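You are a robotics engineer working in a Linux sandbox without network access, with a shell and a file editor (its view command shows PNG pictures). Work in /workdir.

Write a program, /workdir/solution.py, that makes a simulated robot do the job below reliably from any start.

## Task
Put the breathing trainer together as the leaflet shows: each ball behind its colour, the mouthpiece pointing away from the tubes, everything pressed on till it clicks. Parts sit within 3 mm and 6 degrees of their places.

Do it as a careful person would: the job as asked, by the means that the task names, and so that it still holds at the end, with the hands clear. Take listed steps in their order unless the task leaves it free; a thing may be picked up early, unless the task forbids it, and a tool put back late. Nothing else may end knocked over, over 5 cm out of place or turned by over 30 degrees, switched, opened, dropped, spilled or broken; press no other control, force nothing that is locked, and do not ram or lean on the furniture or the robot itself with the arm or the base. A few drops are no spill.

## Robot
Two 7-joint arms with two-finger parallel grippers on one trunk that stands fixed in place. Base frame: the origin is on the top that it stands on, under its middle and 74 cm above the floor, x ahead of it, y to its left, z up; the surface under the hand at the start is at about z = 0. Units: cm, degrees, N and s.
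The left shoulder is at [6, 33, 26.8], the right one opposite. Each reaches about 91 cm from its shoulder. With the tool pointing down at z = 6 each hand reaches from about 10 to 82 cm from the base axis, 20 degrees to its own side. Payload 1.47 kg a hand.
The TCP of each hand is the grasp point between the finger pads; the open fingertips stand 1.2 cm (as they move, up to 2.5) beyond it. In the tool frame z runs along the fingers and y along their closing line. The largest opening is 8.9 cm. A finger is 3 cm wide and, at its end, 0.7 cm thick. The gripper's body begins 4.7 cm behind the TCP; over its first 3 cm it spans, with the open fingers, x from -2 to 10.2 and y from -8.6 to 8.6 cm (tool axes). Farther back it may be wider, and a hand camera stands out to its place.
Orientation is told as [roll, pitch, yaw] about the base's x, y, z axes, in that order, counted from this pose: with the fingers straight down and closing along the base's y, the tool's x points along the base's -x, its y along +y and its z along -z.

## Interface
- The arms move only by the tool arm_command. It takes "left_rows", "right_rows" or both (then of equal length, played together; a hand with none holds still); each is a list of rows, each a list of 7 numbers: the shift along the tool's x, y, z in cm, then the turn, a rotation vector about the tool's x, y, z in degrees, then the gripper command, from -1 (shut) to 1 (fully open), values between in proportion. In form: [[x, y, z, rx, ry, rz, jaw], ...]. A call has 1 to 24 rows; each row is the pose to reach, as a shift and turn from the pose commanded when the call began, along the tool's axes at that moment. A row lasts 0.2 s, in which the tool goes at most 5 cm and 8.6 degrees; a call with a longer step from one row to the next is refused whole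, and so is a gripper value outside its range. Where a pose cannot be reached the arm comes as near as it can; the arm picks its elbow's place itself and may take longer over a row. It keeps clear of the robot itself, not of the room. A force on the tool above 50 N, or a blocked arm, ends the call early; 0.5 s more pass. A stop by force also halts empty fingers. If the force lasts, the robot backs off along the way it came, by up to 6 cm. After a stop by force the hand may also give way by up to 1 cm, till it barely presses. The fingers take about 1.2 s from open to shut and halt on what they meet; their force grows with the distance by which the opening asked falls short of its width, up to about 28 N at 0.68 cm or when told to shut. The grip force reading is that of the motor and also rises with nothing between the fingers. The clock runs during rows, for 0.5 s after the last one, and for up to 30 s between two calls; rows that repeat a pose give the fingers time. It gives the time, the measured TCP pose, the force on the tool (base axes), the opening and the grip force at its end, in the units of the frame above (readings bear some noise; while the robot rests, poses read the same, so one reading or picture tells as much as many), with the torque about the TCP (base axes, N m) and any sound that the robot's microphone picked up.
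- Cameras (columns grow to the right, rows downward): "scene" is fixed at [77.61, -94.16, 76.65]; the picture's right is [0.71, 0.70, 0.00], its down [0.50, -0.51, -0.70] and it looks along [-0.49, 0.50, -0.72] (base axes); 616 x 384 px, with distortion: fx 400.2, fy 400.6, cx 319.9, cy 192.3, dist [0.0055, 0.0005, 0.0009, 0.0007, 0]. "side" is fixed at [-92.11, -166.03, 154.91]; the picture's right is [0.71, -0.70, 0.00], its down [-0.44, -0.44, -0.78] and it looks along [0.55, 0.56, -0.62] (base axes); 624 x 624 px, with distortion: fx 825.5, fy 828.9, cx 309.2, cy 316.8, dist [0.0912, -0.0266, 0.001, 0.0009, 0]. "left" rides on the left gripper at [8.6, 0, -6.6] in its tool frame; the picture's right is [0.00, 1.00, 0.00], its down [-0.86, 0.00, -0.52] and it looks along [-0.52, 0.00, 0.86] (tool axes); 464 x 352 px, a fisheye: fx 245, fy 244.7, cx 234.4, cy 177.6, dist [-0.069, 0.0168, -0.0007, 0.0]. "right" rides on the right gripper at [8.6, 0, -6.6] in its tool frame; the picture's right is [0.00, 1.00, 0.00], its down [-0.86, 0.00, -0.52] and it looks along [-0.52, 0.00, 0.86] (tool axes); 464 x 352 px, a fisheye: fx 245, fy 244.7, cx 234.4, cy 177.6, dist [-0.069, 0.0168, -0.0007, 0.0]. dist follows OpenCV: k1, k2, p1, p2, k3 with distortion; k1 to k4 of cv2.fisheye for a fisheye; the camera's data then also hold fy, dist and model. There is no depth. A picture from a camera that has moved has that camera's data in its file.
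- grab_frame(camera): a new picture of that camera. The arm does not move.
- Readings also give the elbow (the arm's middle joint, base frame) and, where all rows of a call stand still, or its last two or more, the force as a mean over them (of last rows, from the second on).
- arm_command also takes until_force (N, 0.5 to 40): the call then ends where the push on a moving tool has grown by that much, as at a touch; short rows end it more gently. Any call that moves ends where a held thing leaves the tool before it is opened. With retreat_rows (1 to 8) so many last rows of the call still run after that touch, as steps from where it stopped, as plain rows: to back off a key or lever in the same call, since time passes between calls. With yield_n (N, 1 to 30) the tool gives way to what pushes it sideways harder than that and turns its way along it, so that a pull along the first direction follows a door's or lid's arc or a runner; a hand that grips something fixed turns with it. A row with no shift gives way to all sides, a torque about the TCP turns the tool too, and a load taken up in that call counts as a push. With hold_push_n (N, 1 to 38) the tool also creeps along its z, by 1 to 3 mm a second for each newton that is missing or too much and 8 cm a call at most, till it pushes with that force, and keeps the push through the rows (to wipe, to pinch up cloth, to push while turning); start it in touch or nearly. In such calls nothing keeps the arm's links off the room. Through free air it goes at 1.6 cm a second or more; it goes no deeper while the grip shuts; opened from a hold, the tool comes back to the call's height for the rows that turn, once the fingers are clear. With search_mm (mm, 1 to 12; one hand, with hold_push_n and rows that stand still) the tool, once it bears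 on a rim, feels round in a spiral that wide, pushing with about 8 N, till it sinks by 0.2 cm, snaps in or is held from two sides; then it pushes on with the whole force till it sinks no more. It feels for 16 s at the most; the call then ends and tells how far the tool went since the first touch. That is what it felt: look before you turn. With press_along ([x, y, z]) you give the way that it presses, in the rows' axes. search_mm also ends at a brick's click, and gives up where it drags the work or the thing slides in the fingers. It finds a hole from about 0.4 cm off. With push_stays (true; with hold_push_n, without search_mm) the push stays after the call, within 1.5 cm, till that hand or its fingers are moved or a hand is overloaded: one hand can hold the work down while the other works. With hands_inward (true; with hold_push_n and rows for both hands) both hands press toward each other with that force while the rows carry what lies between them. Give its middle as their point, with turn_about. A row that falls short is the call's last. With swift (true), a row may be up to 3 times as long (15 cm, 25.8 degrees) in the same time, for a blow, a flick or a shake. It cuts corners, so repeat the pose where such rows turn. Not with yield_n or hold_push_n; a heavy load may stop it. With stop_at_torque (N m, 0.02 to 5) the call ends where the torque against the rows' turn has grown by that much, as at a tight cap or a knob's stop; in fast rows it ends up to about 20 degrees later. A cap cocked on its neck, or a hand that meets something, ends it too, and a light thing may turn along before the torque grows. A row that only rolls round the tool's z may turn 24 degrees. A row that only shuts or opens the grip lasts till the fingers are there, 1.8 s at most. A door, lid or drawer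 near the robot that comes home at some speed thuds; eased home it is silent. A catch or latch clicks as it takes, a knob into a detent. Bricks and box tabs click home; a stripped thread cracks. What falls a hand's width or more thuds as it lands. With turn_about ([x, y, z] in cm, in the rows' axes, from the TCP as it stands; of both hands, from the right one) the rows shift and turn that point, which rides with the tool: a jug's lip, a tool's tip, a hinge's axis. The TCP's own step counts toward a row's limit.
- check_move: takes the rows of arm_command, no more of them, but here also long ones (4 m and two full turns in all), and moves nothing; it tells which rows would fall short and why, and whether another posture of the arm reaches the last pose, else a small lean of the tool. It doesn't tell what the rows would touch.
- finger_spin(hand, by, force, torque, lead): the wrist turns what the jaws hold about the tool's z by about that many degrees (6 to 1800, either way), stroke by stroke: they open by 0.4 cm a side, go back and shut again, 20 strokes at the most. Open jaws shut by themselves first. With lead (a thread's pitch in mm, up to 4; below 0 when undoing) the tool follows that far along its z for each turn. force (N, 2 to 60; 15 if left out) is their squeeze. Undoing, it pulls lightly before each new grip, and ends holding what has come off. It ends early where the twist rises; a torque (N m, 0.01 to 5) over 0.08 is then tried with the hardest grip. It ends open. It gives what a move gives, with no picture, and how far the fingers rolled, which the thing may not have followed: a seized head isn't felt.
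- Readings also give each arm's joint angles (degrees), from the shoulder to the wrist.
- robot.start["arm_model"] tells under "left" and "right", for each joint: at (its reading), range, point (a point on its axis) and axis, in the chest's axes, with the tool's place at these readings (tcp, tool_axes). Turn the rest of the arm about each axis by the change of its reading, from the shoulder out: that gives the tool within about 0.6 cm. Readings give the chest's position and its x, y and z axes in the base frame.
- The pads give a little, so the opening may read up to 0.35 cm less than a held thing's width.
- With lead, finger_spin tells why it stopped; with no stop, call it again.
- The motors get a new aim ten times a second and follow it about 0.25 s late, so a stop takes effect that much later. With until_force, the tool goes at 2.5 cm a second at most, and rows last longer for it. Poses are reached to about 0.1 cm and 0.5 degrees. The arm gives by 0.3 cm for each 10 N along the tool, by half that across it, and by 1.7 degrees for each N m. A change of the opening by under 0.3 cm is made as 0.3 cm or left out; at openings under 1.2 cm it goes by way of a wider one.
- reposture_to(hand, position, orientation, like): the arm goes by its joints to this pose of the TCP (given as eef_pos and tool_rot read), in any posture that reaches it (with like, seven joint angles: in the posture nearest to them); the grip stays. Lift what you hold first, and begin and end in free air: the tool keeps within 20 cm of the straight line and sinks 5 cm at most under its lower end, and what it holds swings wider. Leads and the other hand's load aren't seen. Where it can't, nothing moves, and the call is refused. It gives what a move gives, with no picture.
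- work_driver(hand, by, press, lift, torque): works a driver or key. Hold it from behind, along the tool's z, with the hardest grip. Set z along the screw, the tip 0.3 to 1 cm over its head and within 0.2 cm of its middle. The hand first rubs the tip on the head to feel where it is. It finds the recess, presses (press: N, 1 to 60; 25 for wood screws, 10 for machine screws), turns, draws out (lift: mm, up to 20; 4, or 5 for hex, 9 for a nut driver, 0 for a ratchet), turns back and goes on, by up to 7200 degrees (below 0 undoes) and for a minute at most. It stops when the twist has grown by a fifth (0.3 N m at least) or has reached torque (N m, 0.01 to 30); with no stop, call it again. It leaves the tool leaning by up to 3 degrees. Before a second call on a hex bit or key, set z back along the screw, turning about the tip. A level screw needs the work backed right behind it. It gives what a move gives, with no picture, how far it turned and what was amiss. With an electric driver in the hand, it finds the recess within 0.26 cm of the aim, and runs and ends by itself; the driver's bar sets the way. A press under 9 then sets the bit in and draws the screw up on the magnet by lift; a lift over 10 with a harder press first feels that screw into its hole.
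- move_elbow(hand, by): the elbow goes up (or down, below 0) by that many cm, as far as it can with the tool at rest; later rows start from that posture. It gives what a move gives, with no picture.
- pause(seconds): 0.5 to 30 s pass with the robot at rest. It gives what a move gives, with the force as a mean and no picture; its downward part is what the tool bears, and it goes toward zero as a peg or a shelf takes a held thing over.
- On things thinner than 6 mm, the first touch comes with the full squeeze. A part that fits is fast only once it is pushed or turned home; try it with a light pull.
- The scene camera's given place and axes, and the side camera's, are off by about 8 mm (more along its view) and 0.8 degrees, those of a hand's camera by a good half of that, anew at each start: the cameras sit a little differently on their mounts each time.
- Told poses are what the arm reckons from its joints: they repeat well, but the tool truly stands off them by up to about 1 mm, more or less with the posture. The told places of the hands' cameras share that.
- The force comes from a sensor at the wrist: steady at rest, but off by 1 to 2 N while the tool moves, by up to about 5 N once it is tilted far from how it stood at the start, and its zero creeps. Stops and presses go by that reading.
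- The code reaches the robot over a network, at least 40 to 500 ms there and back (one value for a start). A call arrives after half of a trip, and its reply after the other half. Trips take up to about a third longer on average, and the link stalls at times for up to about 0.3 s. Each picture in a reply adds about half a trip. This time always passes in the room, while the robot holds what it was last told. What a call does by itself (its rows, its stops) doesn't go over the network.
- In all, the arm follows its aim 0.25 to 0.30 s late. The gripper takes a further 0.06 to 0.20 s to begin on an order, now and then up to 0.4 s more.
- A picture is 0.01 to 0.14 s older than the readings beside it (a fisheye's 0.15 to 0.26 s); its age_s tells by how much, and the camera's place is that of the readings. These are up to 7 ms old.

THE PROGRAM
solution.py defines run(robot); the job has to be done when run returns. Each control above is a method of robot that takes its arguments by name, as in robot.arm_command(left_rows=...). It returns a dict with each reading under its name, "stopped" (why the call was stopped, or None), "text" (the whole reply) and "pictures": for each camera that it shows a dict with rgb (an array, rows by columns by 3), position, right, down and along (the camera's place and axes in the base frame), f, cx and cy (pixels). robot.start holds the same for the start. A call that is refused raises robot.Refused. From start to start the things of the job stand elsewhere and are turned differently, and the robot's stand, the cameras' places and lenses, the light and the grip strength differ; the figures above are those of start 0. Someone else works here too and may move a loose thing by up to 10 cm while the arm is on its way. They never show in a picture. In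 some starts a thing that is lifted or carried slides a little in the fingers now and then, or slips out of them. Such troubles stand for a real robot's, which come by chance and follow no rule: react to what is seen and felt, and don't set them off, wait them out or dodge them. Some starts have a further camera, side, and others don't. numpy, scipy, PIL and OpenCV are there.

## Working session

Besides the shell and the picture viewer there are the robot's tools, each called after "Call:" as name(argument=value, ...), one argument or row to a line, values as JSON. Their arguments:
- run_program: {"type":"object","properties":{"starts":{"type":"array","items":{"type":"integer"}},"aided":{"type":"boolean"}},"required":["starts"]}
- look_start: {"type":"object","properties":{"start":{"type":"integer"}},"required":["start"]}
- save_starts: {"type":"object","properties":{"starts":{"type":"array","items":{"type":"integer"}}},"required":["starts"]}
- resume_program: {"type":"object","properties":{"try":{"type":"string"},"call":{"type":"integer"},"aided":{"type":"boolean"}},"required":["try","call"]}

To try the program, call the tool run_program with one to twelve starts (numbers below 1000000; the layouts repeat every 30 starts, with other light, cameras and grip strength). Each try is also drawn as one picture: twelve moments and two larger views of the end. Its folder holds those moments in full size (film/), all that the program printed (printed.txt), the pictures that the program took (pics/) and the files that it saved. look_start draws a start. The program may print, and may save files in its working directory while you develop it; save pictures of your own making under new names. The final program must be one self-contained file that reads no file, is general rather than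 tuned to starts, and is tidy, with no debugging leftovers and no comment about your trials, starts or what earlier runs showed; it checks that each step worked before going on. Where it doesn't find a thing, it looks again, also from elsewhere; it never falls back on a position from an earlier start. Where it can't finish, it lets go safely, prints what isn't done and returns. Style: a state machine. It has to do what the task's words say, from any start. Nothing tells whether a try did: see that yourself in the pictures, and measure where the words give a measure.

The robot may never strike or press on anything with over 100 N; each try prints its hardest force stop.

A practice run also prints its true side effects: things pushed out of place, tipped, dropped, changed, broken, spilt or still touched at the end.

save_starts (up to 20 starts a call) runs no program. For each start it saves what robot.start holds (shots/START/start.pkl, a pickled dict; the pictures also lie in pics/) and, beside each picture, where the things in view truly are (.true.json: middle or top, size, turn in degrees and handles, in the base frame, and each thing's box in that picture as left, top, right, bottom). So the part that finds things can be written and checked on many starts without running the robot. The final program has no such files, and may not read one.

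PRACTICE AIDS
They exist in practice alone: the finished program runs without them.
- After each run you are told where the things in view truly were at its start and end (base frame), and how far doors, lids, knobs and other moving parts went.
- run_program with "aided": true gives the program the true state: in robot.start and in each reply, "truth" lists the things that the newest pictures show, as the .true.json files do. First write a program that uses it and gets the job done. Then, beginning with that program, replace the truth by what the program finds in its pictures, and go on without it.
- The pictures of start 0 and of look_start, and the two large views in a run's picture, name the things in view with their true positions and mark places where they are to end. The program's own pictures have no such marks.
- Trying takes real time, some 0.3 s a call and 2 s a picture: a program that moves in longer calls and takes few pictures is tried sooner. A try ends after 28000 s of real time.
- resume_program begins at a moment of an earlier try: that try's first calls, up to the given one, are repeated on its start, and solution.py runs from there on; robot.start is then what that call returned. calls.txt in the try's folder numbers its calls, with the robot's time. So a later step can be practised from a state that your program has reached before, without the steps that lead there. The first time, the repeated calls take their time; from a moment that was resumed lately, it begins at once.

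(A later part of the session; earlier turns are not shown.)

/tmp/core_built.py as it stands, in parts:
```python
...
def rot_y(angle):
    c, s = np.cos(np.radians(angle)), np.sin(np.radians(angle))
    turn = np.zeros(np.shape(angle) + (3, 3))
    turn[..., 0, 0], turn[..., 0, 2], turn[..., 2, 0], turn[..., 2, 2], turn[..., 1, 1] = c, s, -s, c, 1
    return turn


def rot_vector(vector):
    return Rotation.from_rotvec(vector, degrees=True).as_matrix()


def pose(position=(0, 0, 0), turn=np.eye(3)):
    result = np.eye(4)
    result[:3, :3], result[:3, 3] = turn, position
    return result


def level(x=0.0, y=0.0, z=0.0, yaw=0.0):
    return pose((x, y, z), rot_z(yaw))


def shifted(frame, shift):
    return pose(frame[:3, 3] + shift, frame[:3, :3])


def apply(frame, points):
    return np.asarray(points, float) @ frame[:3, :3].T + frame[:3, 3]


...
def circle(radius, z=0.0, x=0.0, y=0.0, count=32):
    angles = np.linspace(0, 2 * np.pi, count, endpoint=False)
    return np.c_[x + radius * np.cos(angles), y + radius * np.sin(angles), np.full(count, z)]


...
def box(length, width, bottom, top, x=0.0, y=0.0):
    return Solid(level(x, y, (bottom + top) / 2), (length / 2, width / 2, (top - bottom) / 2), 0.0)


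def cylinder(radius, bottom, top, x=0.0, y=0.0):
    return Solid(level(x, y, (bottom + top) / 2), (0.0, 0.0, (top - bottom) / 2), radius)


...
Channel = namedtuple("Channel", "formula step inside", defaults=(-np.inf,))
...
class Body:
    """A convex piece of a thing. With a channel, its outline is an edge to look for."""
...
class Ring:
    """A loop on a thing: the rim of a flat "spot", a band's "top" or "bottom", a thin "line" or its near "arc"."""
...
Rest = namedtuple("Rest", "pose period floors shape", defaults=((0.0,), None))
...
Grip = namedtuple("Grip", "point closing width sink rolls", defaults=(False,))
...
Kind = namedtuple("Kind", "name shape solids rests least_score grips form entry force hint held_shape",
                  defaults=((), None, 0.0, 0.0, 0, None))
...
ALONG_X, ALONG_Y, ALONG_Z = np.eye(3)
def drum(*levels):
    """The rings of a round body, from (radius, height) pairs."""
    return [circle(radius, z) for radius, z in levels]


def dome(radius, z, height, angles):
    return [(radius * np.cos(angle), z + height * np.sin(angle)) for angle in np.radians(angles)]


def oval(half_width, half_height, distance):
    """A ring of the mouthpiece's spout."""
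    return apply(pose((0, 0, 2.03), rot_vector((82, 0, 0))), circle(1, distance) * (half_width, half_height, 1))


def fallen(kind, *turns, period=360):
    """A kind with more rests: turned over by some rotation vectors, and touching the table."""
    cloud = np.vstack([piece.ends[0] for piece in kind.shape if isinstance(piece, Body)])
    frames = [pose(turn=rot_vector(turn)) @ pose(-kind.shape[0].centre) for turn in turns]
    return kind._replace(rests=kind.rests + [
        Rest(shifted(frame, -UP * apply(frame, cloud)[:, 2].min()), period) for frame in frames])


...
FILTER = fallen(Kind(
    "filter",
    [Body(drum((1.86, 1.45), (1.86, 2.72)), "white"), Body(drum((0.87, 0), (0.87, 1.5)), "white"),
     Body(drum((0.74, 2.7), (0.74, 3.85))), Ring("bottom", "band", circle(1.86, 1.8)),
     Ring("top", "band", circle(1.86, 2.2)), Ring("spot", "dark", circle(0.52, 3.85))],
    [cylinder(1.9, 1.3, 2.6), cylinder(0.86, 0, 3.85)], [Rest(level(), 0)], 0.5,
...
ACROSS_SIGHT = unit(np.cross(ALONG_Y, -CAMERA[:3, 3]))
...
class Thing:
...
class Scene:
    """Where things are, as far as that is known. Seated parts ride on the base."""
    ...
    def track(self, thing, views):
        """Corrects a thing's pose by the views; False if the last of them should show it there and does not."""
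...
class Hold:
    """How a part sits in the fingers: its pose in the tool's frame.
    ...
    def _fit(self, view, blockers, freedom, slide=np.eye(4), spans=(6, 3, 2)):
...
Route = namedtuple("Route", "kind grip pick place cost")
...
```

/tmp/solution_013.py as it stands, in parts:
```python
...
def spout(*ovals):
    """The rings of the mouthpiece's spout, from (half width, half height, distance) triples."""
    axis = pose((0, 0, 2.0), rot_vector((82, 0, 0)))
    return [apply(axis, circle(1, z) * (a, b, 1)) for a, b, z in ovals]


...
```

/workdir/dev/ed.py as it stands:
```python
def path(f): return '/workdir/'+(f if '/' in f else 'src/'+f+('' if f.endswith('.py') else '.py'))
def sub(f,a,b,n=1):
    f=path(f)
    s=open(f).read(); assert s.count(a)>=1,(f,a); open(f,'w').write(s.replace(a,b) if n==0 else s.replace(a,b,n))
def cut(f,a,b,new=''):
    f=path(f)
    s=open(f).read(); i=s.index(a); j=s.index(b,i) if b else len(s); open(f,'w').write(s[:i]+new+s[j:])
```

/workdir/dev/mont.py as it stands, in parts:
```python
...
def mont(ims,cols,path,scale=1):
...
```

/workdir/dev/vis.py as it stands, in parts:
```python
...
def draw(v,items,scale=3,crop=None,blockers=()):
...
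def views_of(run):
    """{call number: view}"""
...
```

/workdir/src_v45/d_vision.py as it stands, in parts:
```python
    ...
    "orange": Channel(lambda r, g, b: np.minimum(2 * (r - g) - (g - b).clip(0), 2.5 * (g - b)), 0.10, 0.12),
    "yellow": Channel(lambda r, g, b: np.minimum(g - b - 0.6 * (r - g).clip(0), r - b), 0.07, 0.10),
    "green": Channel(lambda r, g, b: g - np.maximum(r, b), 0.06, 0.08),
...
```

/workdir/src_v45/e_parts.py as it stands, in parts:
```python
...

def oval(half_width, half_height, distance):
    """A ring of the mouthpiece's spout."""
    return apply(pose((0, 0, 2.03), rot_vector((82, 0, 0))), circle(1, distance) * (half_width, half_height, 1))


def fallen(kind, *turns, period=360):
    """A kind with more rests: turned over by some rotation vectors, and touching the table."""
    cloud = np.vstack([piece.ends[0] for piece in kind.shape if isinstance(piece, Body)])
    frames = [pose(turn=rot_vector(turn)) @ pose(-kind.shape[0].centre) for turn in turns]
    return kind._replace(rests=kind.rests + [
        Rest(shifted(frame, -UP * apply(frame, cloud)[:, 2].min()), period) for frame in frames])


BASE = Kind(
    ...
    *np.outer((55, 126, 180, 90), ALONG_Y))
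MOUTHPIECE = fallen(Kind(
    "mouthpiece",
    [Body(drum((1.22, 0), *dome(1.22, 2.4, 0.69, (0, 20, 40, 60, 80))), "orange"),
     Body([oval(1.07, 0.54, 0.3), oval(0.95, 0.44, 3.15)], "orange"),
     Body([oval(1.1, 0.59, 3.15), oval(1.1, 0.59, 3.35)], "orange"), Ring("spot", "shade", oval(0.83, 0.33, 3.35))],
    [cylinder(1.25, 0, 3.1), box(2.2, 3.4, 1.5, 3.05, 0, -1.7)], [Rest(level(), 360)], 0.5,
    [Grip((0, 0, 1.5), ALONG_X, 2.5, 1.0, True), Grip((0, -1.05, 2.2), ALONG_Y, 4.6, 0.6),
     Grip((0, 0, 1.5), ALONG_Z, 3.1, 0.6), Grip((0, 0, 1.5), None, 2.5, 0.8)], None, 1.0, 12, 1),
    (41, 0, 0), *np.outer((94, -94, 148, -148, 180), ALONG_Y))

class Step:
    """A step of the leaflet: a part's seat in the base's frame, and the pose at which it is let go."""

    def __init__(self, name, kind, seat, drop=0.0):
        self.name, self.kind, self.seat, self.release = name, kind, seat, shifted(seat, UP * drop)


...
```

```bash
cd /workdir; cat src/g_plan.py
```

```text
# ---------------------------------------------------------------- planning

WAY_ROOM = 2.0
VIEW_CHANGES = ((0, 0), (5, 0), (10, 0), (16, 0), (8, 22), (16, 22))
LEANS = (0, 11, -11, 22, -22, 31, -31, 40, -40, -52, -58)
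HANDY_LEAN = 35
MOST_LEAN = 62
MOST_SLIDE = 0.9
OPENING = 1.6
RELEASE = 1.0
SLACK = 0.2
REGRASP_COST = 3.0
HOPELESS = 9
NUDGE = 6.0
SHUT = Grip(None, None, 0.0, 0.0)
ENTERED = 0.3


def room_at(joints, balls, obstacles):
    tool = link_poses(joints)[7]
    return min(hand_room([tool], balls, obstacles)[0], arm_room(joints, balls, obstacles))


def swing_is_clear(start, end, balls, obstacles):
    """Whether the straight way in joint space stays near the straight line and clear of everything."""
    postures = np.linspace(start, end, int(abs(end - start).max() / 4) + 4)
    tools = np.array([link_poses(joints)[7] for joints in postures])
    track = tools[:, :3, 3]
    if norm(track - np.linspace(track[0], track[-1], len(track)), axis=1).max() > 17:
        return False
    if track[:, 2].min() < min(track[0, 2], track[-1, 2]) - 3:
        return False
    room = np.minimum(hand_room(tools, balls, obstacles), [arm_room(q, balls, obstacles) for q in postures])
    return room.min() > min(WAY_ROOM, room[0], room[-1]) - 0.2


def way_stations(start, goal, spares):
    """Postures to go by when the direct swing is not clear: some plain ones, and spare ones strewn round them."""
    def above(joints):
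        return posture(shifted(link_poses(joints)[7], 10 * UP))

    def raised(joints):
        heading = bearing(link_poses(joints)[7][:3, 3] - SHOULDER)
        return np.r_[heading, RAISED_JOINTS, np.clip(joints[6] + heading - joints[0] - joints[2], -160, 160)]

    first, last = raised(start), raised(goal)
    plain = [q for q in (above(goal), last, (first + last) / 2, first, above(start)) if q is not None]
    chance = np.random.default_rng(spares)
    strewn = chance.choice([start, goal, *plain], spares) + chance.normal(0, (18, 14, 0, 14, 8, 14, 25), (spares, 7))
    return plain + list(strewn.clip(JOINT_LOW + 8, JOINT_HIGH - 8))


def find_way(start, goal, stations, is_clear):
    """The fewest stations, and then the goal, with a clear swing to each from the one before; empty if none."""
    ways = [[start]]
    for way in ways:
        if is_clear(way[-1], goal):
            return way[1:] + [goal]
        reached = [is_clear(way[-1], station) for station in stations]
        ways += [way + [station] for station in compress(stations, reached)]
        stations = list(compress(stations, np.logical_not(reached)))
    return []


def stood_off(tool, balls):
    """The nearest pose at this height with the room to the robot's own body that it needs for a swing."""
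    for far in range(6):
        tools = [shifted(tool, step) for step in circle(far, count=12)]
        room = hand_room(tools, balls, Obstacles(ROBOT_SOLIDS))
        if room.max() > WAY_ROOM and posture(tools[room.argmax()]) is not None:
            return tools[room.argmax()]
    return tool


def travel(arm, goal, balls, obstacles):
    """Takes the arm to a posture. Close to the robot's own body the hand goes in straight lines."""
    tool = link_poses(goal)[7]
    leaving, arriving = stood_off(arm.tool, balls), stood_off(tool, balls)
    if apart(leaving, arm.tool):
        arm.glide(leaving, TOUCH)
    swing_over(arm, posture(arriving) if apart(arriving, tool) else goal, balls, obstacles)
    if apart(arriving, tool):
        arm.glide(tool, TOUCH)


def swing_over(arm, goal, balls, obstacles):
    """Swings the arm to a posture, by as few stations as keep it clear."""
    refused = []

    def is_clear(start, end):
        untried = all(abs(np.r_[start, end] - swing).max() > 4 for swing in refused)
        return untried and swing_is_clear(start, end, balls, obstacles)

    for spares in (0, 0, 40, 120):
        stations = [q for q in way_stations(arm.joints, goal, spares) if room_at(q, balls, obstacles) > WAY_ROOM]
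        for station in find_way(arm.joints, goal, stations, is_clear):
            if not arm.swing(station):
                refused.append(np.r_[arm.joints, station])
                break
            if station is goal:
                return
    raise NoWay("there is no clear way for the arm")


def view_pose(target, heading, distance, slant):
    """The tool pose from which the camera sees a point, clear above the fingers in its picture."""
    turn = tool_turn(heading, slant - 23)
    eye = target + rot_z(heading) @ rot_y(slant) @ UP * distance
    return pose(eye - turn @ CAMERA[:3, 3], turn)


def view_postures(target, heading, distance, slant, balls, obstacles):
    """The clear postures for looking at a point from about that heading, the best first."""
    options = []
    for (farther, flatter), aside in product(VIEW_CHANGES, range(-180, 180, 15)):
        joints = posture(view_pose(target, heading + aside, distance + farther, slant + flatter))
        if joints is not None and room_at(joints, balls, obstacles) > WAY_ROOM:
            options.append((abs(aside) / 40 + farther / 4 + flatter / 5 + strain(joints), joints))
    return [joints for _, joints in sorted(options, key=lambda option: option[0])]


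# A visit: the hand swings to the hover posture, goes straight down to the tool pose, and comes back up.
# part is the pose of the part that is taken or left there.
Visit = namedtuple("Visit", "tool part hover cost")
Route = namedtuple("Route", "kind grip pick place cost")
Plan = namedtuple("Plan", "thing route to_seat")


def slides(lean, sink, height):
    """How far off the pads' middle to take a point so that their low corner stays less than a height under it."""
    if not lean:
        return 0.0, 0.6, -0.6
    angle = np.radians(abs(lean))
    least = PAD_HALF_WIDTH + (sink * np.cos(angle) - height) / np.sin(angle)
    choices = max(least, 0), max(least, 0) + 0.4, -0.8
    return [-np.sign(lean) * slide for slide in choices if least <= slide < MOST_SLIDE]


def grasps(kind, frame):
    """(cost, grip, tool pose) for each way to take a part with a level closing line, the plainest first."""
    options, solids = [], put(frame, kind.solids)
    part, bottom = Obstacles(solids), max(skin(solids)[:, 2].min(), 0)
    for rank, grip in enumerate(kind.grips):
        axis = UP if kind.form == "ball" else frame[:3, 2]
        closing = np.cross(axis, UP) if grip.closing is None else frame[:3, :3] @ grip.closing
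        if abs(closing[2]) > 0.2:
            continue
        headings = np.arange(0, 360, 15) if norm(closing) < 0.2 else bearing(closing) + np.array([90, -90])
        contact = apply(frame, grip.point)
        for lean in LEANS:
            for heading, slide in product(headings, slides(lean, grip.sink, contact[2] - bottom - 0.16)):
                tool = pose(contact, tool_turn(heading, lean)) @ pose((slide, 0, grip.sink - tip_reach(grip.width)))
                if hand_room([tool], hand_balls(grip.width + OPENING), part)[0] > -SLACK:
                    options.append((min(rank, 2) + abs(lean) / 25 + 1.5 * abs(slide), grip, tool))
    return sorted(options, key=lambda option: option[0])


def laden(gap, kind, hold):
    """Balls that fill the hand together with what it holds."""
    points = skin(put(hold, kind.solids))
    return np.vstack([hand_balls(gap), np.c_[points, np.zeros(len(points)), np.full(len(points), 0.2)]])


def rise_for(tool, balls, height):
    """How far a tool must rise for the hand and its load to pass over that height."""
    return height + 1.5 - (apply(tool, balls[:, :3])[:, 2] - balls[:, 3]).min()


def carry_height(kind):
    return 3.5 if kind.name == BASE.name else TALLEST


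def plan_visit(tool, kind, frame, grip, opening, obstacles, slack=0.0):
    """The visit to a tool pose, or None if the hand or the arm lacks more room for it than the slack."""
    fingers = np.vstack([hand_balls(grip.width), hand_balls(grip.width + opening)])
    if between(tool[:3, 2], -UP) > MOST_LEAN or hand_room([tool], fingers, obstacles)[0] < -slack:
        return None
    rise = max(rise_for(tool, laden(grip.width, kind, inv(tool) @ frame), carry_height(kind)),
               rise_for(tool, fingers, TALLEST), 3.5)
    postures = [posture(shifted(tool, UP * z)) for z in (-0.5, rise / 2, rise)]
    if any(joints is None for joints in postures) or abs(np.diff(postures, axis=0)).max() > 45:
        return None
    tools = [shifted(tool, UP * z) for z in np.linspace(0, rise, 9)]
    room = min(*hand_room(tools, fingers, obstacles), *(arm_room(joints, fingers, obstacles) for joints in postures))
    if room < -slack or hand_room(tools, fingers, KEEP_OUT).min() < 0.1:
        return None
    return Visit(tool, frame, postures[-1], strain(np.array(postures)).max() + 2 * max(1 - room, 0) ** 2)


def like_poses(kind, goal, hold):
    """The poses in which a held part fills the same place as at the goal."""
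    spins = range(0, 360, 15)
    if kind.form == "ball":
        return [pose(goal[:3, 3], tool_turn(spin, lean) @ hold[:3, :3]) for spin in spins for lean in LEANS[:3]]
    return [goal @ level(yaw=spin) for spin in spins] if kind.form == "round" else [goal]


def shun(tool, failed):
    """The extra cost of a tool pose that is like some that have failed."""
    return 3 * sum(norm(step_between(tool, other) * (3, 3, 3, 1, 1, 1)) < 25 for other in failed)


def plan_place(kind, grip, hold, goal, obstacles, slack=0.0, failed=()):
    """The best visit that brings a held part to a goal, or None."""
    visits = (plan_visit(frame @ inv(hold), kind, frame, grip, RELEASE, obstacles, slack)
              for frame in like_poses(kind, goal, hold))
    return cheapest(visit._replace(cost=visit.cost + (between(visit.tool[:3, 2], -UP) / 30) ** 2
                                   + shun(visit.tool, failed)) for visit in visits if visit)


def plan_picks(kind, frame, obstacles, failed=(), slack=0.0):
    """The best pick for each different hold, as routes without a place. Picks like the failed ones are shunned."""
    best = {}
    for cost, grip, tool in grasps(kind, frame):
        first_column = {"ball": 3, "round": 2}.get(kind.form, 0)
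        likeness = (*grip.point, grip.width, *(inv(tool) @ frame)[:3, first_column:].round(1).flat)
        pick = plan_visit(tool, kind, frame, grip, OPENING, obstacles, slack)
        if pick and shun(tool, failed) < HOPELESS:
            cost += pick.cost + shun(tool, failed)
            if likeness not in best or cost < best[likeness].cost:
                best[likeness] = Route(kind, grip, pick, None, cost)
    return sorted(best.values(), key=lambda route: route.cost)


def plan_route(picks, goal, obstacles):
    """The best way to go on from one of the picks to a goal, or None."""
    best = None
    for route in picks:
        if best and route.cost >= best.cost:
            break
        place = plan_place(route.kind, route.grip, inv(route.pick.tool) @ route.pick.part, goal, obstacles)
        if place and (not best or route.cost + place.cost < best.cost):
            best = route._replace(place=place, cost=route.cost + place.cost)
    return best


def first_grip(kind):
    return kind._replace(grips=kind.grips[:1])


def plan_seating(picks, goal, obstacles):
    return plan_route([route for route in picks if route.grip is route.kind.grips[0]], goal, obstacles)


def can_grip(kind, frame, opening, obstacles, most_lean=MOST_LEAN):
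    return any(plan_visit(tool, kind, frame, grip, opening, obstacles) for _, grip, tool in grasps(kind, frame)
               if between(tool[:3, 2], -UP) < most_lean)


def free_poses(scene, kind, near, without=None, rest=None):
    """Poses on bare table for a part, the handiest first; upright, if no other rest is given."""
    grid, clearance, rest = scene.grid, scene.clearance(without), rest or kind.rests[0]
    outline = np.unique(skin(put(rest.pose, kind.solids))[:, :2].round(), axis=0)
    spots = grid.points()[::4, ::4, :2][clearance[::4, ::4] > 3]
    handiness = (abs(norm(spots - SHOULDER[:2], axis=1) - 30) / 8 + norm(spots - near[:2], axis=1) / 15
                 + (18 - spots[:, 0]).clip(0) / 6)
    options = []
    for yaw in range(0, 360, 30) if rest.period else (0,):
        room = grid.sample(clearance, spots[:, None] + outline @ rot_z(yaw)[:2, :2].T).min(axis=1)
        costs = handiness + (5 - room).clip(0) / 1.5
        options += [(cost, *spot, yaw) for cost, spot in zip(costs[room > 1], spots[room > 1])]
    return [level(x, y, 0, yaw) @ rest.pose for _, x, y, yaw in sorted(options)]


def plan_parking(scene, hold, near):
    """The visit that puts a held part down on some bare table."""
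    obstacles = Obstacles(scene.solids())
    for spot in free_poses(scene, hold.kind, near)[:96]:
        visit = plan_place(hold.kind, hold.grip, hold.pose, spot, obstacles, SLACK)
        if visit:
            return visit
    return None


def plan_push(kind, frame, obstacles):
    """The visit that sets the shut fingertips on the top of a part, or None."""
    top = apply(frame, UP * skin(kind.solids)[:, 2].max())
    tools = (pose(top + UP * (0.6 + 0.015 * lean), tool_turn(heading, lean)) @ level(z=-tip_reach(0))
             for lean in (0, 11, 22, 31) for heading in range(0, 360, 15))
    visits = (plan_visit(tool, kind, frame, SHUT, 0.0, obstacles) for tool in tools)
    return cheapest(visit._replace(cost=visit.cost + between(visit.tool[:3, 2], -UP) / 8) for visit in visits if visit)


def plan_nudge(scene, thing):
    """The plan by which the shut fingers push a low part along the table to where it has more room, or None."""
    kind, points = thing.kind, skin(put(thing.pose, thing.kind.solids))
    if points[:, 2].min() > TRAY_TOP / 2 or points[:, 2].max() > TALLEST / 3:
        return None
    obstacles = Obstacles(scene.solids()), Obstacles(scene.solids(thing))
    middle, ways = points.mean(axis=0) * (1, 1, 0), circle(1, count=36)
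    room = scene.grid.sample(scene.clearance(thing), middle + ways[:, None] * np.linspace(0, NUDGE, 3)[:, None])
    gains = room.mean(axis=1) - room[:, 0]
    for way, lean, side in product(ways[np.argsort(-gains)[:(gains > 0).sum()]], LEANS[:9], (90, -90)):
        behind, height = ((points - middle) @ way).min() - 1.4, 0.3 + PAD_HALF_WIDTH * np.sin(np.radians(abs(lean)))
        tool = pose(middle + behind * way + height * UP, tool_turn(bearing(way) + side, lean)) @ level(z=-tip_reach(0))
        visits = [plan_visit(shifted(tool, way * far), kind, shifted(thing.pose, way * far), SHUT, 0.0,
                             obstacles[far > 0]) for far in np.linspace(0, NUDGE, 4).tolist()]
        if all(visits):
            return Plan(thing, Route(kind, SHUT, visits[0], visits[-1], 0.0), False)
    return None


def plan_regrasp(scene, thing, picks, goal):
    """The route to a rest from which a new hold can bring a part to the goal, or a step nearer to that."""
    kind, obstacles = thing.kind, Obstacles(scene.solids(thing))
    ranks = [rest is rest_of(kind, thing.pose) for rest in kind.rests].index(True) + 1
    spots = [free_poses(scene, kind, thing.centre, thing, rest) for rest in kind.rests[:ranks]]

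    def ways(picks, ranks, turns):
        """The routes to the first few rests from which there is a way onward, with the cost of that."""
        for rank in range(ranks if picks else 0):
            for number, spot in enumerate(spots[rank][:turns if kind.rests[rank].period else turns // 8]):
                route = plan_route(picks, spot, obstacles)
                if route and onward(rank, number):
                    yield route._replace(cost=route.cost + onward(rank, number).cost + REGRASP_COST)

    @lru_cache(maxsize=None)
    def onward(rank, number):
        if rank:
            return next(ways(plan_picks(kind, spots[rank][number], obstacles), rank, 16), None)
        return plan_seating(plan_picks(first_grip(kind), spots[0][number], obstacles), goal, obstacles)

    return cheapest(ways(picks, ranks, 96), 5)


def cheapest(options, count=None):
    return min(islice(options, count), key=lambda option: option.cost, default=None)


def assembly(steps):
    """The base and the parts of some steps, as one part."""
    solids = BASE.solids + [solid for step in steps for solid in put(step.seat, step.kind.solids)]
    covered = [step for step in steps if step.kind is COVER]
    grips = [grip._replace(point=apply(step.seat, grip.point)) for step in covered for grip in COVER.grips[:1]]
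    return BASE._replace(solids=solids, grips=grips or BASE.grips)


def is_roomy(scene, frame, steps, margin):
    """Whether the hand has room for all steps that are left, with the base at this pose."""
    fixed = [solid._replace(radius=solid.radius + margin) for solid in ROBOT_SOLIDS + scene.stands]
    return all(can_grip(first_grip(step.kind), frame @ step.release, RELEASE,
                        Obstacles(fixed + put(frame, assembly(steps[:number]).solids)), HANDY_LEAN)
               for number, step in reversed(list(enumerate(steps))) if number >= len(scene.seated))


def plan_part_move(scene, thing, steps, failed, slack=0.0):
    """The plan that brings a part to its seat, or a step nearer to that, with the base where it is; or None."""
    goal = scene.of_kind(BASE)[0].pose @ steps[len(scene.seated)].release
    obstacles = Obstacles(scene.solids(thing))
    picks = plan_picks(thing.kind, thing.pose, obstacles, failed, slack)
    route = plan_seating(picks, goal, obstacles)
    detour = None if route and thing.is_upright else plan_regrasp(scene, thing, picks, goal)
    return Plan(thing, detour, False) if detour else route and Plan(thing, route, True)


def plan_base_move(scene, thing, steps, failed):
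    """The plan that brings the base to where the next part, and the rest of the job, can be got at; or None."""
    base, kind = scene.of_kind(BASE)[0], assembly(scene.seated)
    obstacles, bystanders = Obstacles(scene.solids(base)), scene.solids(base, thing)
    if not plan_picks(thing.kind, thing.pose, Obstacles(bystanders), failed):
        return None
    picks = plan_picks(kind, base.pose, obstacles, failed)
    routes = (plan_route(picks, spot, obstacles) for spot in free_poses(scene, kind, base.centre, base)[:300])
    handy = (route for route in routes if route and is_roomy(scene, route.place.part, steps, 2.5)
             and can_grip(thing.kind, thing.pose, OPENING, Obstacles(bystanders + put(route.place.part, kind.solids))))
    return next((Plan(base, route, False) for route in islice(handy, 5)
                 if plan_part_move(scene.supposing(base, route.place.part), thing, steps, failed)), None)


def plan_next(scene, thing, steps, failed):
    """What to move next, by which route, and whether that ends in the part's seat; None if nothing helps."""
    first, second = plan_part_move, plan_base_move
    if not is_roomy(scene, scene.of_kind(BASE)[0].pose, steps, 1.0):
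        first, second = second, first
    return (first(scene, thing, steps, failed) or second(scene, thing, steps, failed)
            or plan_part_move(scene, thing, steps, failed, SLACK) or plan_nudge(scene, thing))


# A touch on a seat's rim: where the part was, how high it stood, and the way toward the opening that was felt.
Probe = namedtuple("Probe", "place height toward")


def next_probe(probes):
    """Where the seat's opening most likely is, as a level step from where it was seen."""
    cells = Grid((-0.8, -0.8), (0.81, 0.81), 0.02).points()[..., :2]
    belief = (1 + (norm(cells, axis=2) / 0.25) ** 2) ** -2
    for probe in probes:
        dip = max(other.height for other in probes) - probe.height
        distance = norm(cells - probe.place, axis=2)
        if dip < ENTERED:
            belief *= 1.02 - np.exp(-(distance / 0.09) ** 4)
            belief *= np.exp(0.7 * unit(cells - probe.place) @ probe.toward / max(norm(probe.toward), 1))
        if dip > 0.08:
            belief *= 0.2 + np.exp(-(distance / 0.2) ** 2)
    return cells.reshape(-1, 2)[ndimage.gaussian_filter(belief, 3).argmax()]
```

```bash
cd /workdir/dev; python3 - <<'EOF'
from ed import *
sub('d_vision','''    "yellow": Channel(''','''    "warm": Channel(lambda r, g, b: r - b, 0.06, 0.06),
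    "yellow": Channel(''')
cut('e_parts','def oval(','def fallen(','''def oval(half_width, half_height, distance):
    """A ring of the mouthpiece's spout."""
    return apply(pose((0, 0, 2.03), rot_vector((82, 0, 0))), circle(1, distance) * (half_width, half_height, 1))


def mouthpiece_shape(channel):
    return [Body(drum((1.22, 0), *dome(1.22, 2.4, 0.69, (0, 20, 40, 60, 80))), channel),
            Body([oval(1.07, 0.54, 0.3), oval(0.95, 0.44, 3.15)], channel),
            Body([oval(1.1, 0.59, 3.15), oval(1.1, 0.59, 3.35)], channel),
            Ring("spot", "shade", oval(0.83, 0.33, 3.35))]


''')
cut('e_parts','MOUTHPIECE = fallen','\n\nclass Step','''MOUTHPIECE = fallen(Kind(
    "mouthpiece", mouthpiece_shape("orange"),
    [cylinder(1.25, 0, 3.1), box(2.2, 3.4, 1.5, 3.05, 0, -1.7)], [Rest(level(), 360)], 0.5,
    [Grip((0, 0, 1.5), ALONG_X, 2.5, 1.0, True), Grip((0, -1.05, 2.2), ALONG_Y, 4.6, 0.6),
     Grip((0, 0, 1.5), ALONG_Z, 3.1, 0.6), Grip((0, 0, 1.5), None, 2.5, 0.8)],
    None, 1.0, 12, 1, mouthpiece_shape("warm")),
    (41, 0, 0), *np.outer((94, -94, 148, -148, 180), ALONG_Y))
''')
EOF
cd /workdir; python3 - <<'EOF'
import glob,re,collections
C=collections.Counter(); bad=collections.defaultdict(list)
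for d in sorted(glob.glob('runs/04[0-9]*/log.txt')):
    name=None
    for l in open(d):
        m=re.match(r"   plan \('([a-z ]+)'",l)
        if m: name=m[1].split()[-1]
        if l.startswith('   hold same'): C[name,'same' if 'None' not in l else 'hidden']+=1
        m=re.match(r"   hold \((\d+), ([\d.]+)\) ([-\d.]+)/(\d+)",l)
        if m:
            k='slid' if 'SLID' in l else 'ok' if float(m[3])>0.5 else 'few' if int(m[4])<20 else 'LOST'
            C[name,k]+=1
            if k=='LOST': bad[d.split('/')[1],name].append((float(m[2]),float(m[3]),int(l.split()[-1])))
print(sorted(C.items()))
for k,v in bad.items(): print(k,v[:5],len(v))
EOF
```

```text
[(('ball', 'LOST'), 33), (('ball', 'ok'), 88), (('ball', 'same'), 538), (('ball', 'slid'), 22), (('base', 'LOST'), 1), (('base', 'ok'), 2), (('base', 'same'), 74), (('base', 'slid'), 1), (('cover', 'ok'), 4), (('cover', 'same'), 210), (('cover', 'slid'), 7), (('filter', 'LOST'), 12), (('filter', 'ok'), 7), (('filter', 'same'), 179), (('filter', 'slid'), 7), (('mouthpiece', 'LOST'), 12), (('mouthpiece', 'few'), 2), (('mouthpiece', 'hidden'), 5), (('mouthpiece', 'ok'), 23), (('mouthpiece', 'same'), 302), (('mouthpiece', 'slid'), 58), (('tube', 'ok'), 4), (('tube', 'same'), 587), (('tube', 'slid'), 5)]
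('040_start31', 'ball') [(0.42, 0.41, 227), (0.31, 0.39, 230), (0.31, 0.31, 234), (0.37, 0.38, 265)] 4
('040_start31', 'mouthpiece') [(0.11, 0.5, 385)] 1
('040_start69', 'filter') [(0.01, 0.47, 302), (0.48, 0.43, 406), (0.14, 0.35, 418), (0.01, 0.41, 421)] 4
('041_start210', 'ball') [(0.41, 0.44, 197), (0.41, 0.44, 200), (0.33, 0.41, 204)] 3
('041_start211', 'ball') [(0.47, 0.47, 213), (0.28, 0.38, 217)] 2
('041_start214', 'ball') [(0.39, 0.48, 182), (0.16, 0.39, 186)] 2
('041_start216', 'filter') [(0.61, 0.47, 311)] 1
('041_start218', 'mouthpiece') [(0.3, 0.45, 338)] 1
('042_start220', 'ball') [(0.47, 0.49, 172), (0.53, 0.49, 179)] 2
('042_start225', 'ball') [(0.39, 0.39, 144), (0.37, 0.37, 147), (0.47, 0.47, 151), (0.27, 0.35, 188), (0.35, 0.41, 192)] 5
('043_start232', 'filter') [(0.55, 0.47, 300)] 1
('043_start236', 'ball') [(0.0, 0.5, 201)] 1
('043_start238', 'ball') [(0.5, 0.5, 218), (0.5, 0.5, 221), (0.39, 0.42, 225)] 3
('044_start244', 'ball') [(0.41, 0.49, 188)] 1
('044_start244', 'mouthpiece') [(0.46, 0.49, 424)] 1
('044_start245', 'ball') [(0.49, 0.45, 201)] 1
('044_start245', 'mouthpiece') [(0.37, 0.37, 377), (0.54, 0.47, 404)] 2
('044_start247', 'ball') [(0.4, 0.4, 190), (0.45, 0.5, 193), (0.42, 0.45, 197)] 3
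('044_start248', 'ball') [(0.48, 0.48, 223)] 1
('044_start250', 'filter') [(0.01, 0.38, 328)] 1
('045_start246', 'base') [(0.25, 0.48, 72)] 1
('045_start251', 'ball') [(0.48, 0.45, 180), (0.48, 0.48, 183)] 2
('045_start251', 'mouthpiece') [(0.44, 0.43, 318), (0.39, 0.37, 321)] 2
('045_start252', 'filter') [(0.52, 0.46, 280)] 1
('045_start253', 'filter') [(0.22, 0.42, 341), (0.23, 0.44, 344), (0.22, 0.45, 347)] 3
('045_start255', 'ball') [(0.25, 0.5, 252), (0.12, 0.45, 255), (0.07, 0.45, 259)] 3
('045_start255', 'mouthpiece') [(0.15, 0.31, 410), (0.14, 0.29, 418), (0.16, 0.23, 421), (0.18, 0.26, 424), (0.12, 0.24, 427)] 5
('045_start261', 'filter') [(0.54, 0.45, 321)] 1
```

```bash
cd /workdir; grep -n -A28 "plan ('filter'" runs/044_start250/log.txt | cut -c1-190 | head -60; echo; grep -n -A22 "plan ('filter'" runs/045_start253/log.txt | cut -c1-190 | head -30
```

```text
197:   plan ('filter', True, 'lean 22>22 cost 3.2', '[21.56 -43.39 0.00]', '[41.77 -44.32 1.55]')
198-PICK call 312 t 639.8 cpu 67
199-   track filter True 0.60/84 at [21.68 -43.29 1.92]
200-   track filter True 0.96/134 0.94/218 0.94/218 at [21.65 -43.35 1.92]
201-   closed 3.71 27.4 [-0.5, 1.5, 0.6]
202-   hold0 0.91/125 0.90 bias [0.02 -0.05 -0.02 0.12 -1.02 -0.05] at [21.53 -43.31 1.96]
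203-CARRY call 326 t 668.1 cpu 68
204-   hold (36, 0.01) 0.38/126 saw [0.20 0.00 0.26 0.00 -1.53 0.00]  gap 3.71 at [21.55 -43.24 17.96] n 328
205-ALIGN call 329 t 673.7 cpu 69
206-   hold (36, 0.04) 0.57/137 saw [0.26 0.00 0.19 0.00 -1.19 0.00] SLID [0.19 0.00 0.34 0.00 -0.15 0.00] gap 3.71 at [41.68 -44.32 17.51] n 331
207-   track base True 0.99/175 1.00/175 at [36.36 -42.55 6.85]
208-   hold same 0.86 at [41.62 -44.32 6.00] n 334
209-   track base True 0.98/120 0.99/295 0.98/295 at [36.36 -42.58 6.85]
210-FEEL call 334 t None cpu 70
211-   bear 0 short [0.07 -0.07 0.18] cop [0.93 -1.04] F [-3.3, 2.4, 8.6]  n 338
212-PRESS_ON call 338 t 693.5 cpu 70
213-   sink True [0.33 13.40] short [0.07 -0.07 0.05] F [-1.4, 1.4, 1.7] ['heard: snap'] n 339
214-CHOOSE call 341 t 700.3 cpu 70
215-   plan ('mouthpiece', True, 'lean 0>0 cost 1.9', '[28.27 -65.59 0.00]', '[41.75 -44.32 4.40]')
216-PICK call 341 t 700.3 cpu 71
217-   track mouthpiece True 0.76/62 at [27.24 -65.83 1.55]
218-   track mouthpiece True 0.90/105 0.86/166 0.86/166 at [27.21 -65.86 1.55]
219-   closed 2.49 28.1 [0.2, 0.0, 0.3]
220-   hold0 0.90/106 0.88 bias [-0.06 -0.05 -0.01 0.00 -1.09 0.30] at [27.19 -65.86 1.57]
221-CARRY call 355 t 729.4 cpu 71
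222-   hold same 0.84 at [27.29 -65.76 17.53] n 357
223-ALIGN call 358 t 734.0 cpu 71
224-   hold (1, 0.47) 0.91/108 saw [0.01 -0.00 -0.00 0.09 -0.45 4.53] SLID [0.01 -0.00 -0.00 0.09 -0.45 4.53] gap 2.49 at [41.84 -45.33 17.48] n 360
225-   track base True 0.98/114 0.88/115 at [36.38 -42.61 6.85]

163:   plan ('filter', True, 'lean 22>22 cost 2.6', '[15.10 -65.73 0.00]', '[30.98 -43.17 1.55]')
164-PICK call 292 t None cpu 63
165-   track filter True 0.88/87 at [15.08 -65.76 1.92]
166-   track filter True 0.98/137 0.98/224 0.94/224 at [15.05 -65.78 1.92]
167-   closed 3.76 28.0 [0.2, 0.7, 0.4]
168-   hold0 0.96/136 0.96 bias [-0.15 -0.00 -0.04 -0.79 -0.92 0.32] at [15.23 -65.74 1.87]
169-   !! Trouble the part slipped out of the fingers | call 305 tool [15.47 -66.10 19.20] gap 0.0 stopped in row 9 (right hand): the held thing left the tool; the commanded pose is now the 
170-RECOVER call 305 t 537.3 cpu 63
171-CHOOSE call 305 t 537.3 cpu 63
172-CHECK call 305 t 537.3 cpu 63
173-   track base True 1.00/156 1.00/156 at [31.59 -48.74 6.85]
174-   inseat filter False 0.10/70 [0.09 0.11 0.12 -0.18 -0.23 0.00] at [30.76 -43.13 3.59]
175-   track base True 1.00/164 1.00/164 at [31.63 -48.74 6.85]
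176-   inseat filter False 0.11/71 [0.14 0.08 0.20 0.21 -0.18 0.00] at [30.79 -43.06 3.67]
177-CHOOSE call 311 t None cpu 63
178-FIND call 311 t None cpu 63
179-   spot filter 2 views [0.89 0.87 0.47 0.38 0.27]  ['at [19.25 -70.08 1.93]']
180-CHOOSE call 317 t None cpu 65
181-VERIFY call 317 t None cpu 65
182-   spot filter 3 views [0.79 0.79 0.42 0.36 0.29]  ['at [19.27 -70.06 1.93]']
183-   study filter True 3 views [0.83 0.82 0.82 0.82 0.81]  at [19.26 -70.06 1.93]
184-CHOOSE call 326 t None cpu 73
185:   plan ('filter', False, 'lean 40>17 cost 21.4', '[19.22 -70.05 3.85]', '[18.84 -58.54 3.10]')
186-PICK call 326 t None cpu 83
187-   track filter True 0.92/70 at [19.27 -70.13 1.93]
188-   track filter True 0.81/131 0.97/192 0.96/195 at [19.29 -70.13 1.93]
189-   closed 3.81 28.3 [0.5, 0.6, 0.6]
190-   hold0 0.16/19 1.00 bias [0.00 0.00 0.00 0.00 0.00 0.00] at [19.44 -70.11 1.85]
191-CARRY call 339 t 613.2 cpu 83
192-   hold (1, 0.22) 0.42/151 saw [0.02 -0.00 -0.09 0.00 1.02 0.00]  gap 3.81 at [19.41 -70.12 17.89] n 341
```

```bash
cd /workdir/dev; cat > /tmp/h2.py <<'EOF'
import sys; sys.path.insert(0,'/workdir/dev')
from replay import *
ims=[]
def go(run,kind,n0,at,ns,yaw0=0):
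    V=views_of(run); pk=[n for n in V if n>n0][:3]; v0=V[pk[2]]
    th=Thing(kind,level(*at,0,yaw0)); sc=Scene(); sc.loose.append(th); sc.track(th,[V[n] for n in pk[:2]])
    g=kind.grips[0]; hold=inv(v0.tool)@th.pose; hold=shifted(hold,apply(hold,g.point)*(0,-1,0))
    h=Hold(Route(kind,g,None,None,0),hold,v0,[]); print(run,h.first_score,h.first_match)
    ims.append(draw(v0,[(h.shape,v0.tool@h.bias@h.pose)],3,400))
    for n in ns:
        v=V[n]; R=[]
        for far,tip in product((0,-.5,.5,-1,1),(0,-10,10,-22,22)):
            f=h._fit(v,[],(0.15,0,0.15,0,1.5,3*g.rolls),pose(far*ACROSS_SIGHT,rot_y(tip)),(10,5,2)); fr=inv(h.bias)@f.pose
            R.append((round(f.score,2),far,tip,np.r_[apply(fr,g.point)-apply(hold,g.point),np.degrees(Rotation.from_matrix(fr[:3,:3]@hold[:3,:3].T).as_rotvec())],f))
        R.sort(key=lambda r:-r[0]); print(n,*[r[:4] for r in R[:4]],sep='\n   ')
        ims.append(draw(v,[(h.shape,v.tool@R[0][4].pose)],3,400))
go('044_start250',FILTER,312,(21.65,-43.35),(328,331,334))
mont(ims,4,'/tmp/m.png')
EOF
python3 /tmp/h2.py
```

```text
044_start250 0.8975943138071608 0.904
328
   (np.float64(0.53), 0.5, 0, array([ 0.2 ,  0.  ,  0.32,  0.  , -0.3 ,  0.  ]))
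   (np.float64(0.53), 0.5, 10, array([ 0.4 ,  0.  ,  0.25, -0.  ,  4.71, -0.01]))
   (np.float64(0.46), 0.5, -10, array([ 0.08,  0.  ,  0.32,  0.  , -4.18,  0.01]))
   (np.float64(0.41), 0, -22, array([ -0.11,  -0.  ,  -0.01,   0.02, -19.65,   0.05]))
331
   (np.float64(0.89), 0.5, 0, array([ 0.19,  0.  ,  0.34,  0.  , -0.17,  0.  ]))
   (np.float64(0.85), 0.5, -10, array([ 0.15,  0.  ,  0.33,  0.  , -1.78,  0.  ]))
   (np.float64(0.84), 0.5, 10, array([ 0.25,  0.  ,  0.32, -0.  ,  2.05, -0.  ]))
   (np.float64(0.83), 0, -10, array([ 0.16,  0.  ,  0.28,  0.  , -2.73,  0.01]))
334
   (np.float64(0.89), 0.5, 10, array([ 0.2 ,  0.  ,  0.35, -0.  ,  1.15, -0.  ]))
   (np.float64(0.87), 0, 0, array([ 0.2 ,  0.  ,  0.31,  0.  , -0.38,  0.  ]))
   (np.float64(0.87), 0.5, 0, array([ 0.19,  0.  ,  0.33,  0.  , -0.29,  0.  ]))
   (np.float64(0.86), 0.5, -10, array([ 0.16,  0.  ,  0.3 ,  0.  , -1.93,  0.  ]))
```

View /tmp/m.png

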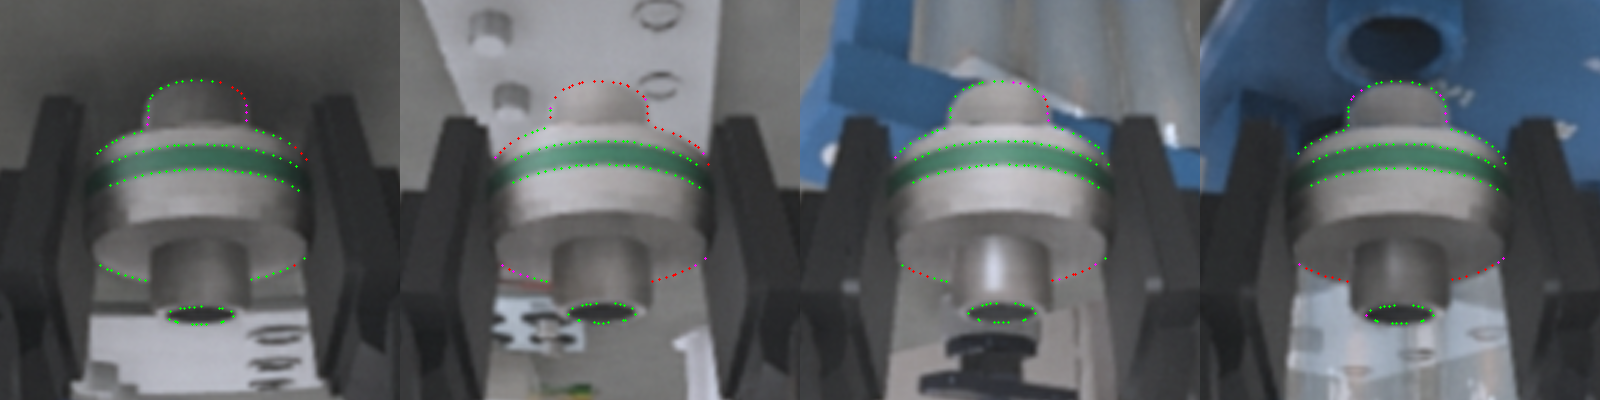

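```bash
cd /workdir; cat dev/hook_assume.py; cat dev/hook_noclick.py; sed -n '/^SQUARE_UP call 418/,$p' runs/045_start255/log.txt | cut -c1-200 | head -60; cat src/c_arm.py
```

```text
# practice only: resumes with the first steps taken as done
SEATED=6
_study=Job.study_base
def study_and_assume(s):
    r=_study(s); s.scene.seated=s.steps[:SEATED]; return r
Job.study_base=study_and_assume
_run=run
def run(robot):
    if 'right' not in robot.start.get('pictures',{}):
        r=robot.pause(seconds=1); robot.start.update(r); robot.start['pictures']=robot.grab_frame(camera='right')['pictures']
    _run(robot)
# practice only: the presses on the second tube's first seat are left out
_sink=Arm.sink; SKIPPED=[]
def weak(a,depth,force):
    if sys._getframe(1).f_code.co_name=='press_on' and len(JOB.scene.seated)==1 and len(SKIPPED)<3:
        SKIPPED.append(1); return True
    return _sink(a,depth,force)
Arm.sink=weak
# ---------------------------------------------------------------- driving the arm

READING_TO_TOOL = np.diag([-1.0, 1.0, -1.0])
# The left arm folds up and turns round to the back, where it leaves the right one the most room.
LEFT_ARM_WAY = (
    {"position": [26.0, 58.0, 42.0], "orientation": [0.0, 0.0, -120.0]},
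    {"position": [1.7, 57.0, 46.0], "orientation": [0.0, 0.0, -80.0], "like": [-100, -45, 0, 120, 0, 105, 0]},
    {"position": [-33.0, 47.0, 46.0], "orientation": [0.0, 0.0, -20.0], "like": [-160, -8, 0, 85, 0, 105, 0]})
START_HEIGHT = 38.0
MOST_ROWS = 24
TOUCH = 6.0
GIVE = 0.05


class NoWay(Trouble):
    """The arm cannot get to a posture."""


def tool_pose(reading, hand):
    turn = Rotation.from_euler("xyz", reading[hand + "_tool_rot"], degrees=True).as_matrix()
    return pose(reading[hand + "_eef_pos"], turn @ READING_TO_TOOL)


def straight_rows(step, jaw, pace):
    count = int(max(norm(step[:3]) / pace, norm(step[3:]) / 6)) + 1
    return [[*map(float, step * (row + 1) / count), jaw] for row in range(count)]


class Arm:
    """The right arm and its latest readings. While it holds a part, every call checks the hold."""

    def __init__(self, robot):
        self.robot = robot
        self.jaw = 1.0
        self.held_width = None
        self.clicked = False
        self.popped = False
        self._note(robot.start)

    def _note(self, reply):
        self.tool = tool_pose(reply, "right")
        self.joints = np.array(reply["right_joint angles"], float)
        self.gap = reply["right_finger_gap"]
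        self.force = np.array(reply["right_ft_force"], float)
        self.torque = np.array(reply["right_torque"], float) * 100
        self.clicked |= bool(re.search(r"heard:.*(snap|click)", reply.get("text", "")))
        self.popped |= bool(re.search(r"heard:.*pop", reply.get("text", "")))
        if self.held_width and self.gap < self.held_width - 0.7:
            self.held_width = None
            raise Trouble("the part slipped out of the fingers")
        return not reply.get("stopped")

    def _command(self, rows, **options):
        return self._note(self.robot.arm_command(right_rows=rows, **options))

    def rise_and_park_left(self):
        for hand in ("left", "right"):
            tool = tool_pose(self.robot.start, hand)
            rise = step_between(tool, shifted(tool, UP * max(START_HEIGHT - tool[2, 3], 0)))
            self._note(self.robot.arm_command(**{hand + "_rows": straight_rows(rise, 1.0, 2.5)}))
        for station in LEFT_ARM_WAY:
            self._note(self.robot.reposture_to(hand="left", **station))

    def glide(self, goal, touch=None, pace=2.0):
        """Goes straight to a pose; False if a touch or a block ended the move."""
        options = {"until_force": touch} if touch else {}
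        for _ in range(4):
            rows = straight_rows(step_between(self.tool, goal), self.jaw, pace)
            if not self._command(rows[:MOST_ROWS], **options):
                return False
            if len(rows) <= MOST_ROWS:
                break
        return True

    def reach(self, goal, touch=None, within=0.25, tip=(0, 0, 0)):
        """Goes straight to a pose and makes sure that a point of the tool, its tip, is there."""
        target = apply(goal, tip)
        for _ in range(4):
            if not self.glide(goal, touch):
                raise Trouble("the hand met something on its way")
            miss, twist = target - apply(self.tool, tip), norm(step_between(self.tool, goal)[3:])
            if twist < 0.9:
                if norm(miss) < within:
                    return
                goal = shifted(self.tool, miss)
        if norm(miss) > within + 0.25 or twist > 2.5:
            raise Trouble("the arm fell short of a pose")

    def land(self, goal):
        """Comes down gently on a pose; a light touch just short of it will do."""
        if self.glide(goal, TOUCH):
            self.reach(goal, TOUCH, within=0.15)
        elif apart(self.tool, goal) < 0.35:
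            self.ease_off()
        else:
            raise Trouble("the hand met something on its way down")

    def sink(self, depth, force):
        """Goes slowly straight down till it pushes with a force; False if it met none within the depth."""
        step = step_between(self.tool, shifted(self.tool, -UP * (depth + force * GIVE)))
        pace = max(0.08, norm(step) / (MOST_ROWS - 1))
        return not self._command(straight_rows(step, self.jaw, pace), until_force=force)

    def bear_down(self, depth, tip):
        """Leans lightly on what lies below. Tells where it bears, as a level step from a point of the tool."""
        floor, free_force, free_torque = self.tool[2, 3] - depth, self.force, self.torque
        self.sink(depth, 2.5)
        for _ in range(8):
            push = self.force[2] - free_force[2]
            if push > TOUCH or self.clicked or self.tool[2, 3] < floor:
                break
            self.glide(shifted(self.tool, -UP * (TOUCH + 2 - push) * GIVE * 0.8))
        force = self.force - free_force
        torque = self.torque - free_torque - np.cross(self.tool[:3, :3] @ tip, force)
        return np.array([-torque[1], torque[0]]) / max(force[2], TOUCH)

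    def ease_off(self):
        """Rises till the hand no longer presses."""
        for _ in range(3):
            if self.force[2] > 3:
                self.glide(shifted(self.tool, UP * (self.force[2] - 1) * GIVE * 0.7))

    def swing(self, joints):
        """Goes by the joints to a posture; False if the robot finds no way."""
        tool = link_poses(joints)[7]
        angles = Rotation.from_matrix(tool[:3, :3] @ READING_TO_TOOL).as_euler("xyz", degrees=True)
        try:
            reply = self.robot.reposture_to(hand="right", position=tool[:3, 3].tolist(),
                                            orientation=angles.tolist(), like=joints.tolist())
        except self.robot.Refused:
            return False
        if not self._note(reply):
            raise Trouble("the arm was stopped in mid-swing")
        return True

    def open_to(self, gap):
        self.held_width = None
        self.jaw = float(min(gap / WIDEST_GAP, 1) * 2 - 1)
        self._command([[0, 0, 0, 0, 0, 0, self.jaw]] * 2)

    def close_on(self, width, excess):
        """Shuts the fingers on a part; if they stay wider by more than the excess, they hold something else."""
        self.jaw = -1.0
        self._command([[0, 0, 0, 0, 0, 0, self.jaw]] * 3)
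        if not width - 0.5 < self.gap < width + excess:
            raise Trouble(f"the fingers closed to {self.gap:.1f} cm, not {width:.1f}")
        self.held_width = self.gap

    def wait(self, seconds):
        self._note(self.robot.pause(seconds=seconds))

    def picture(self):
        self.wait(0.5)
        return self.robot.grab_frame(camera="right")["pictures"]["right"]
```

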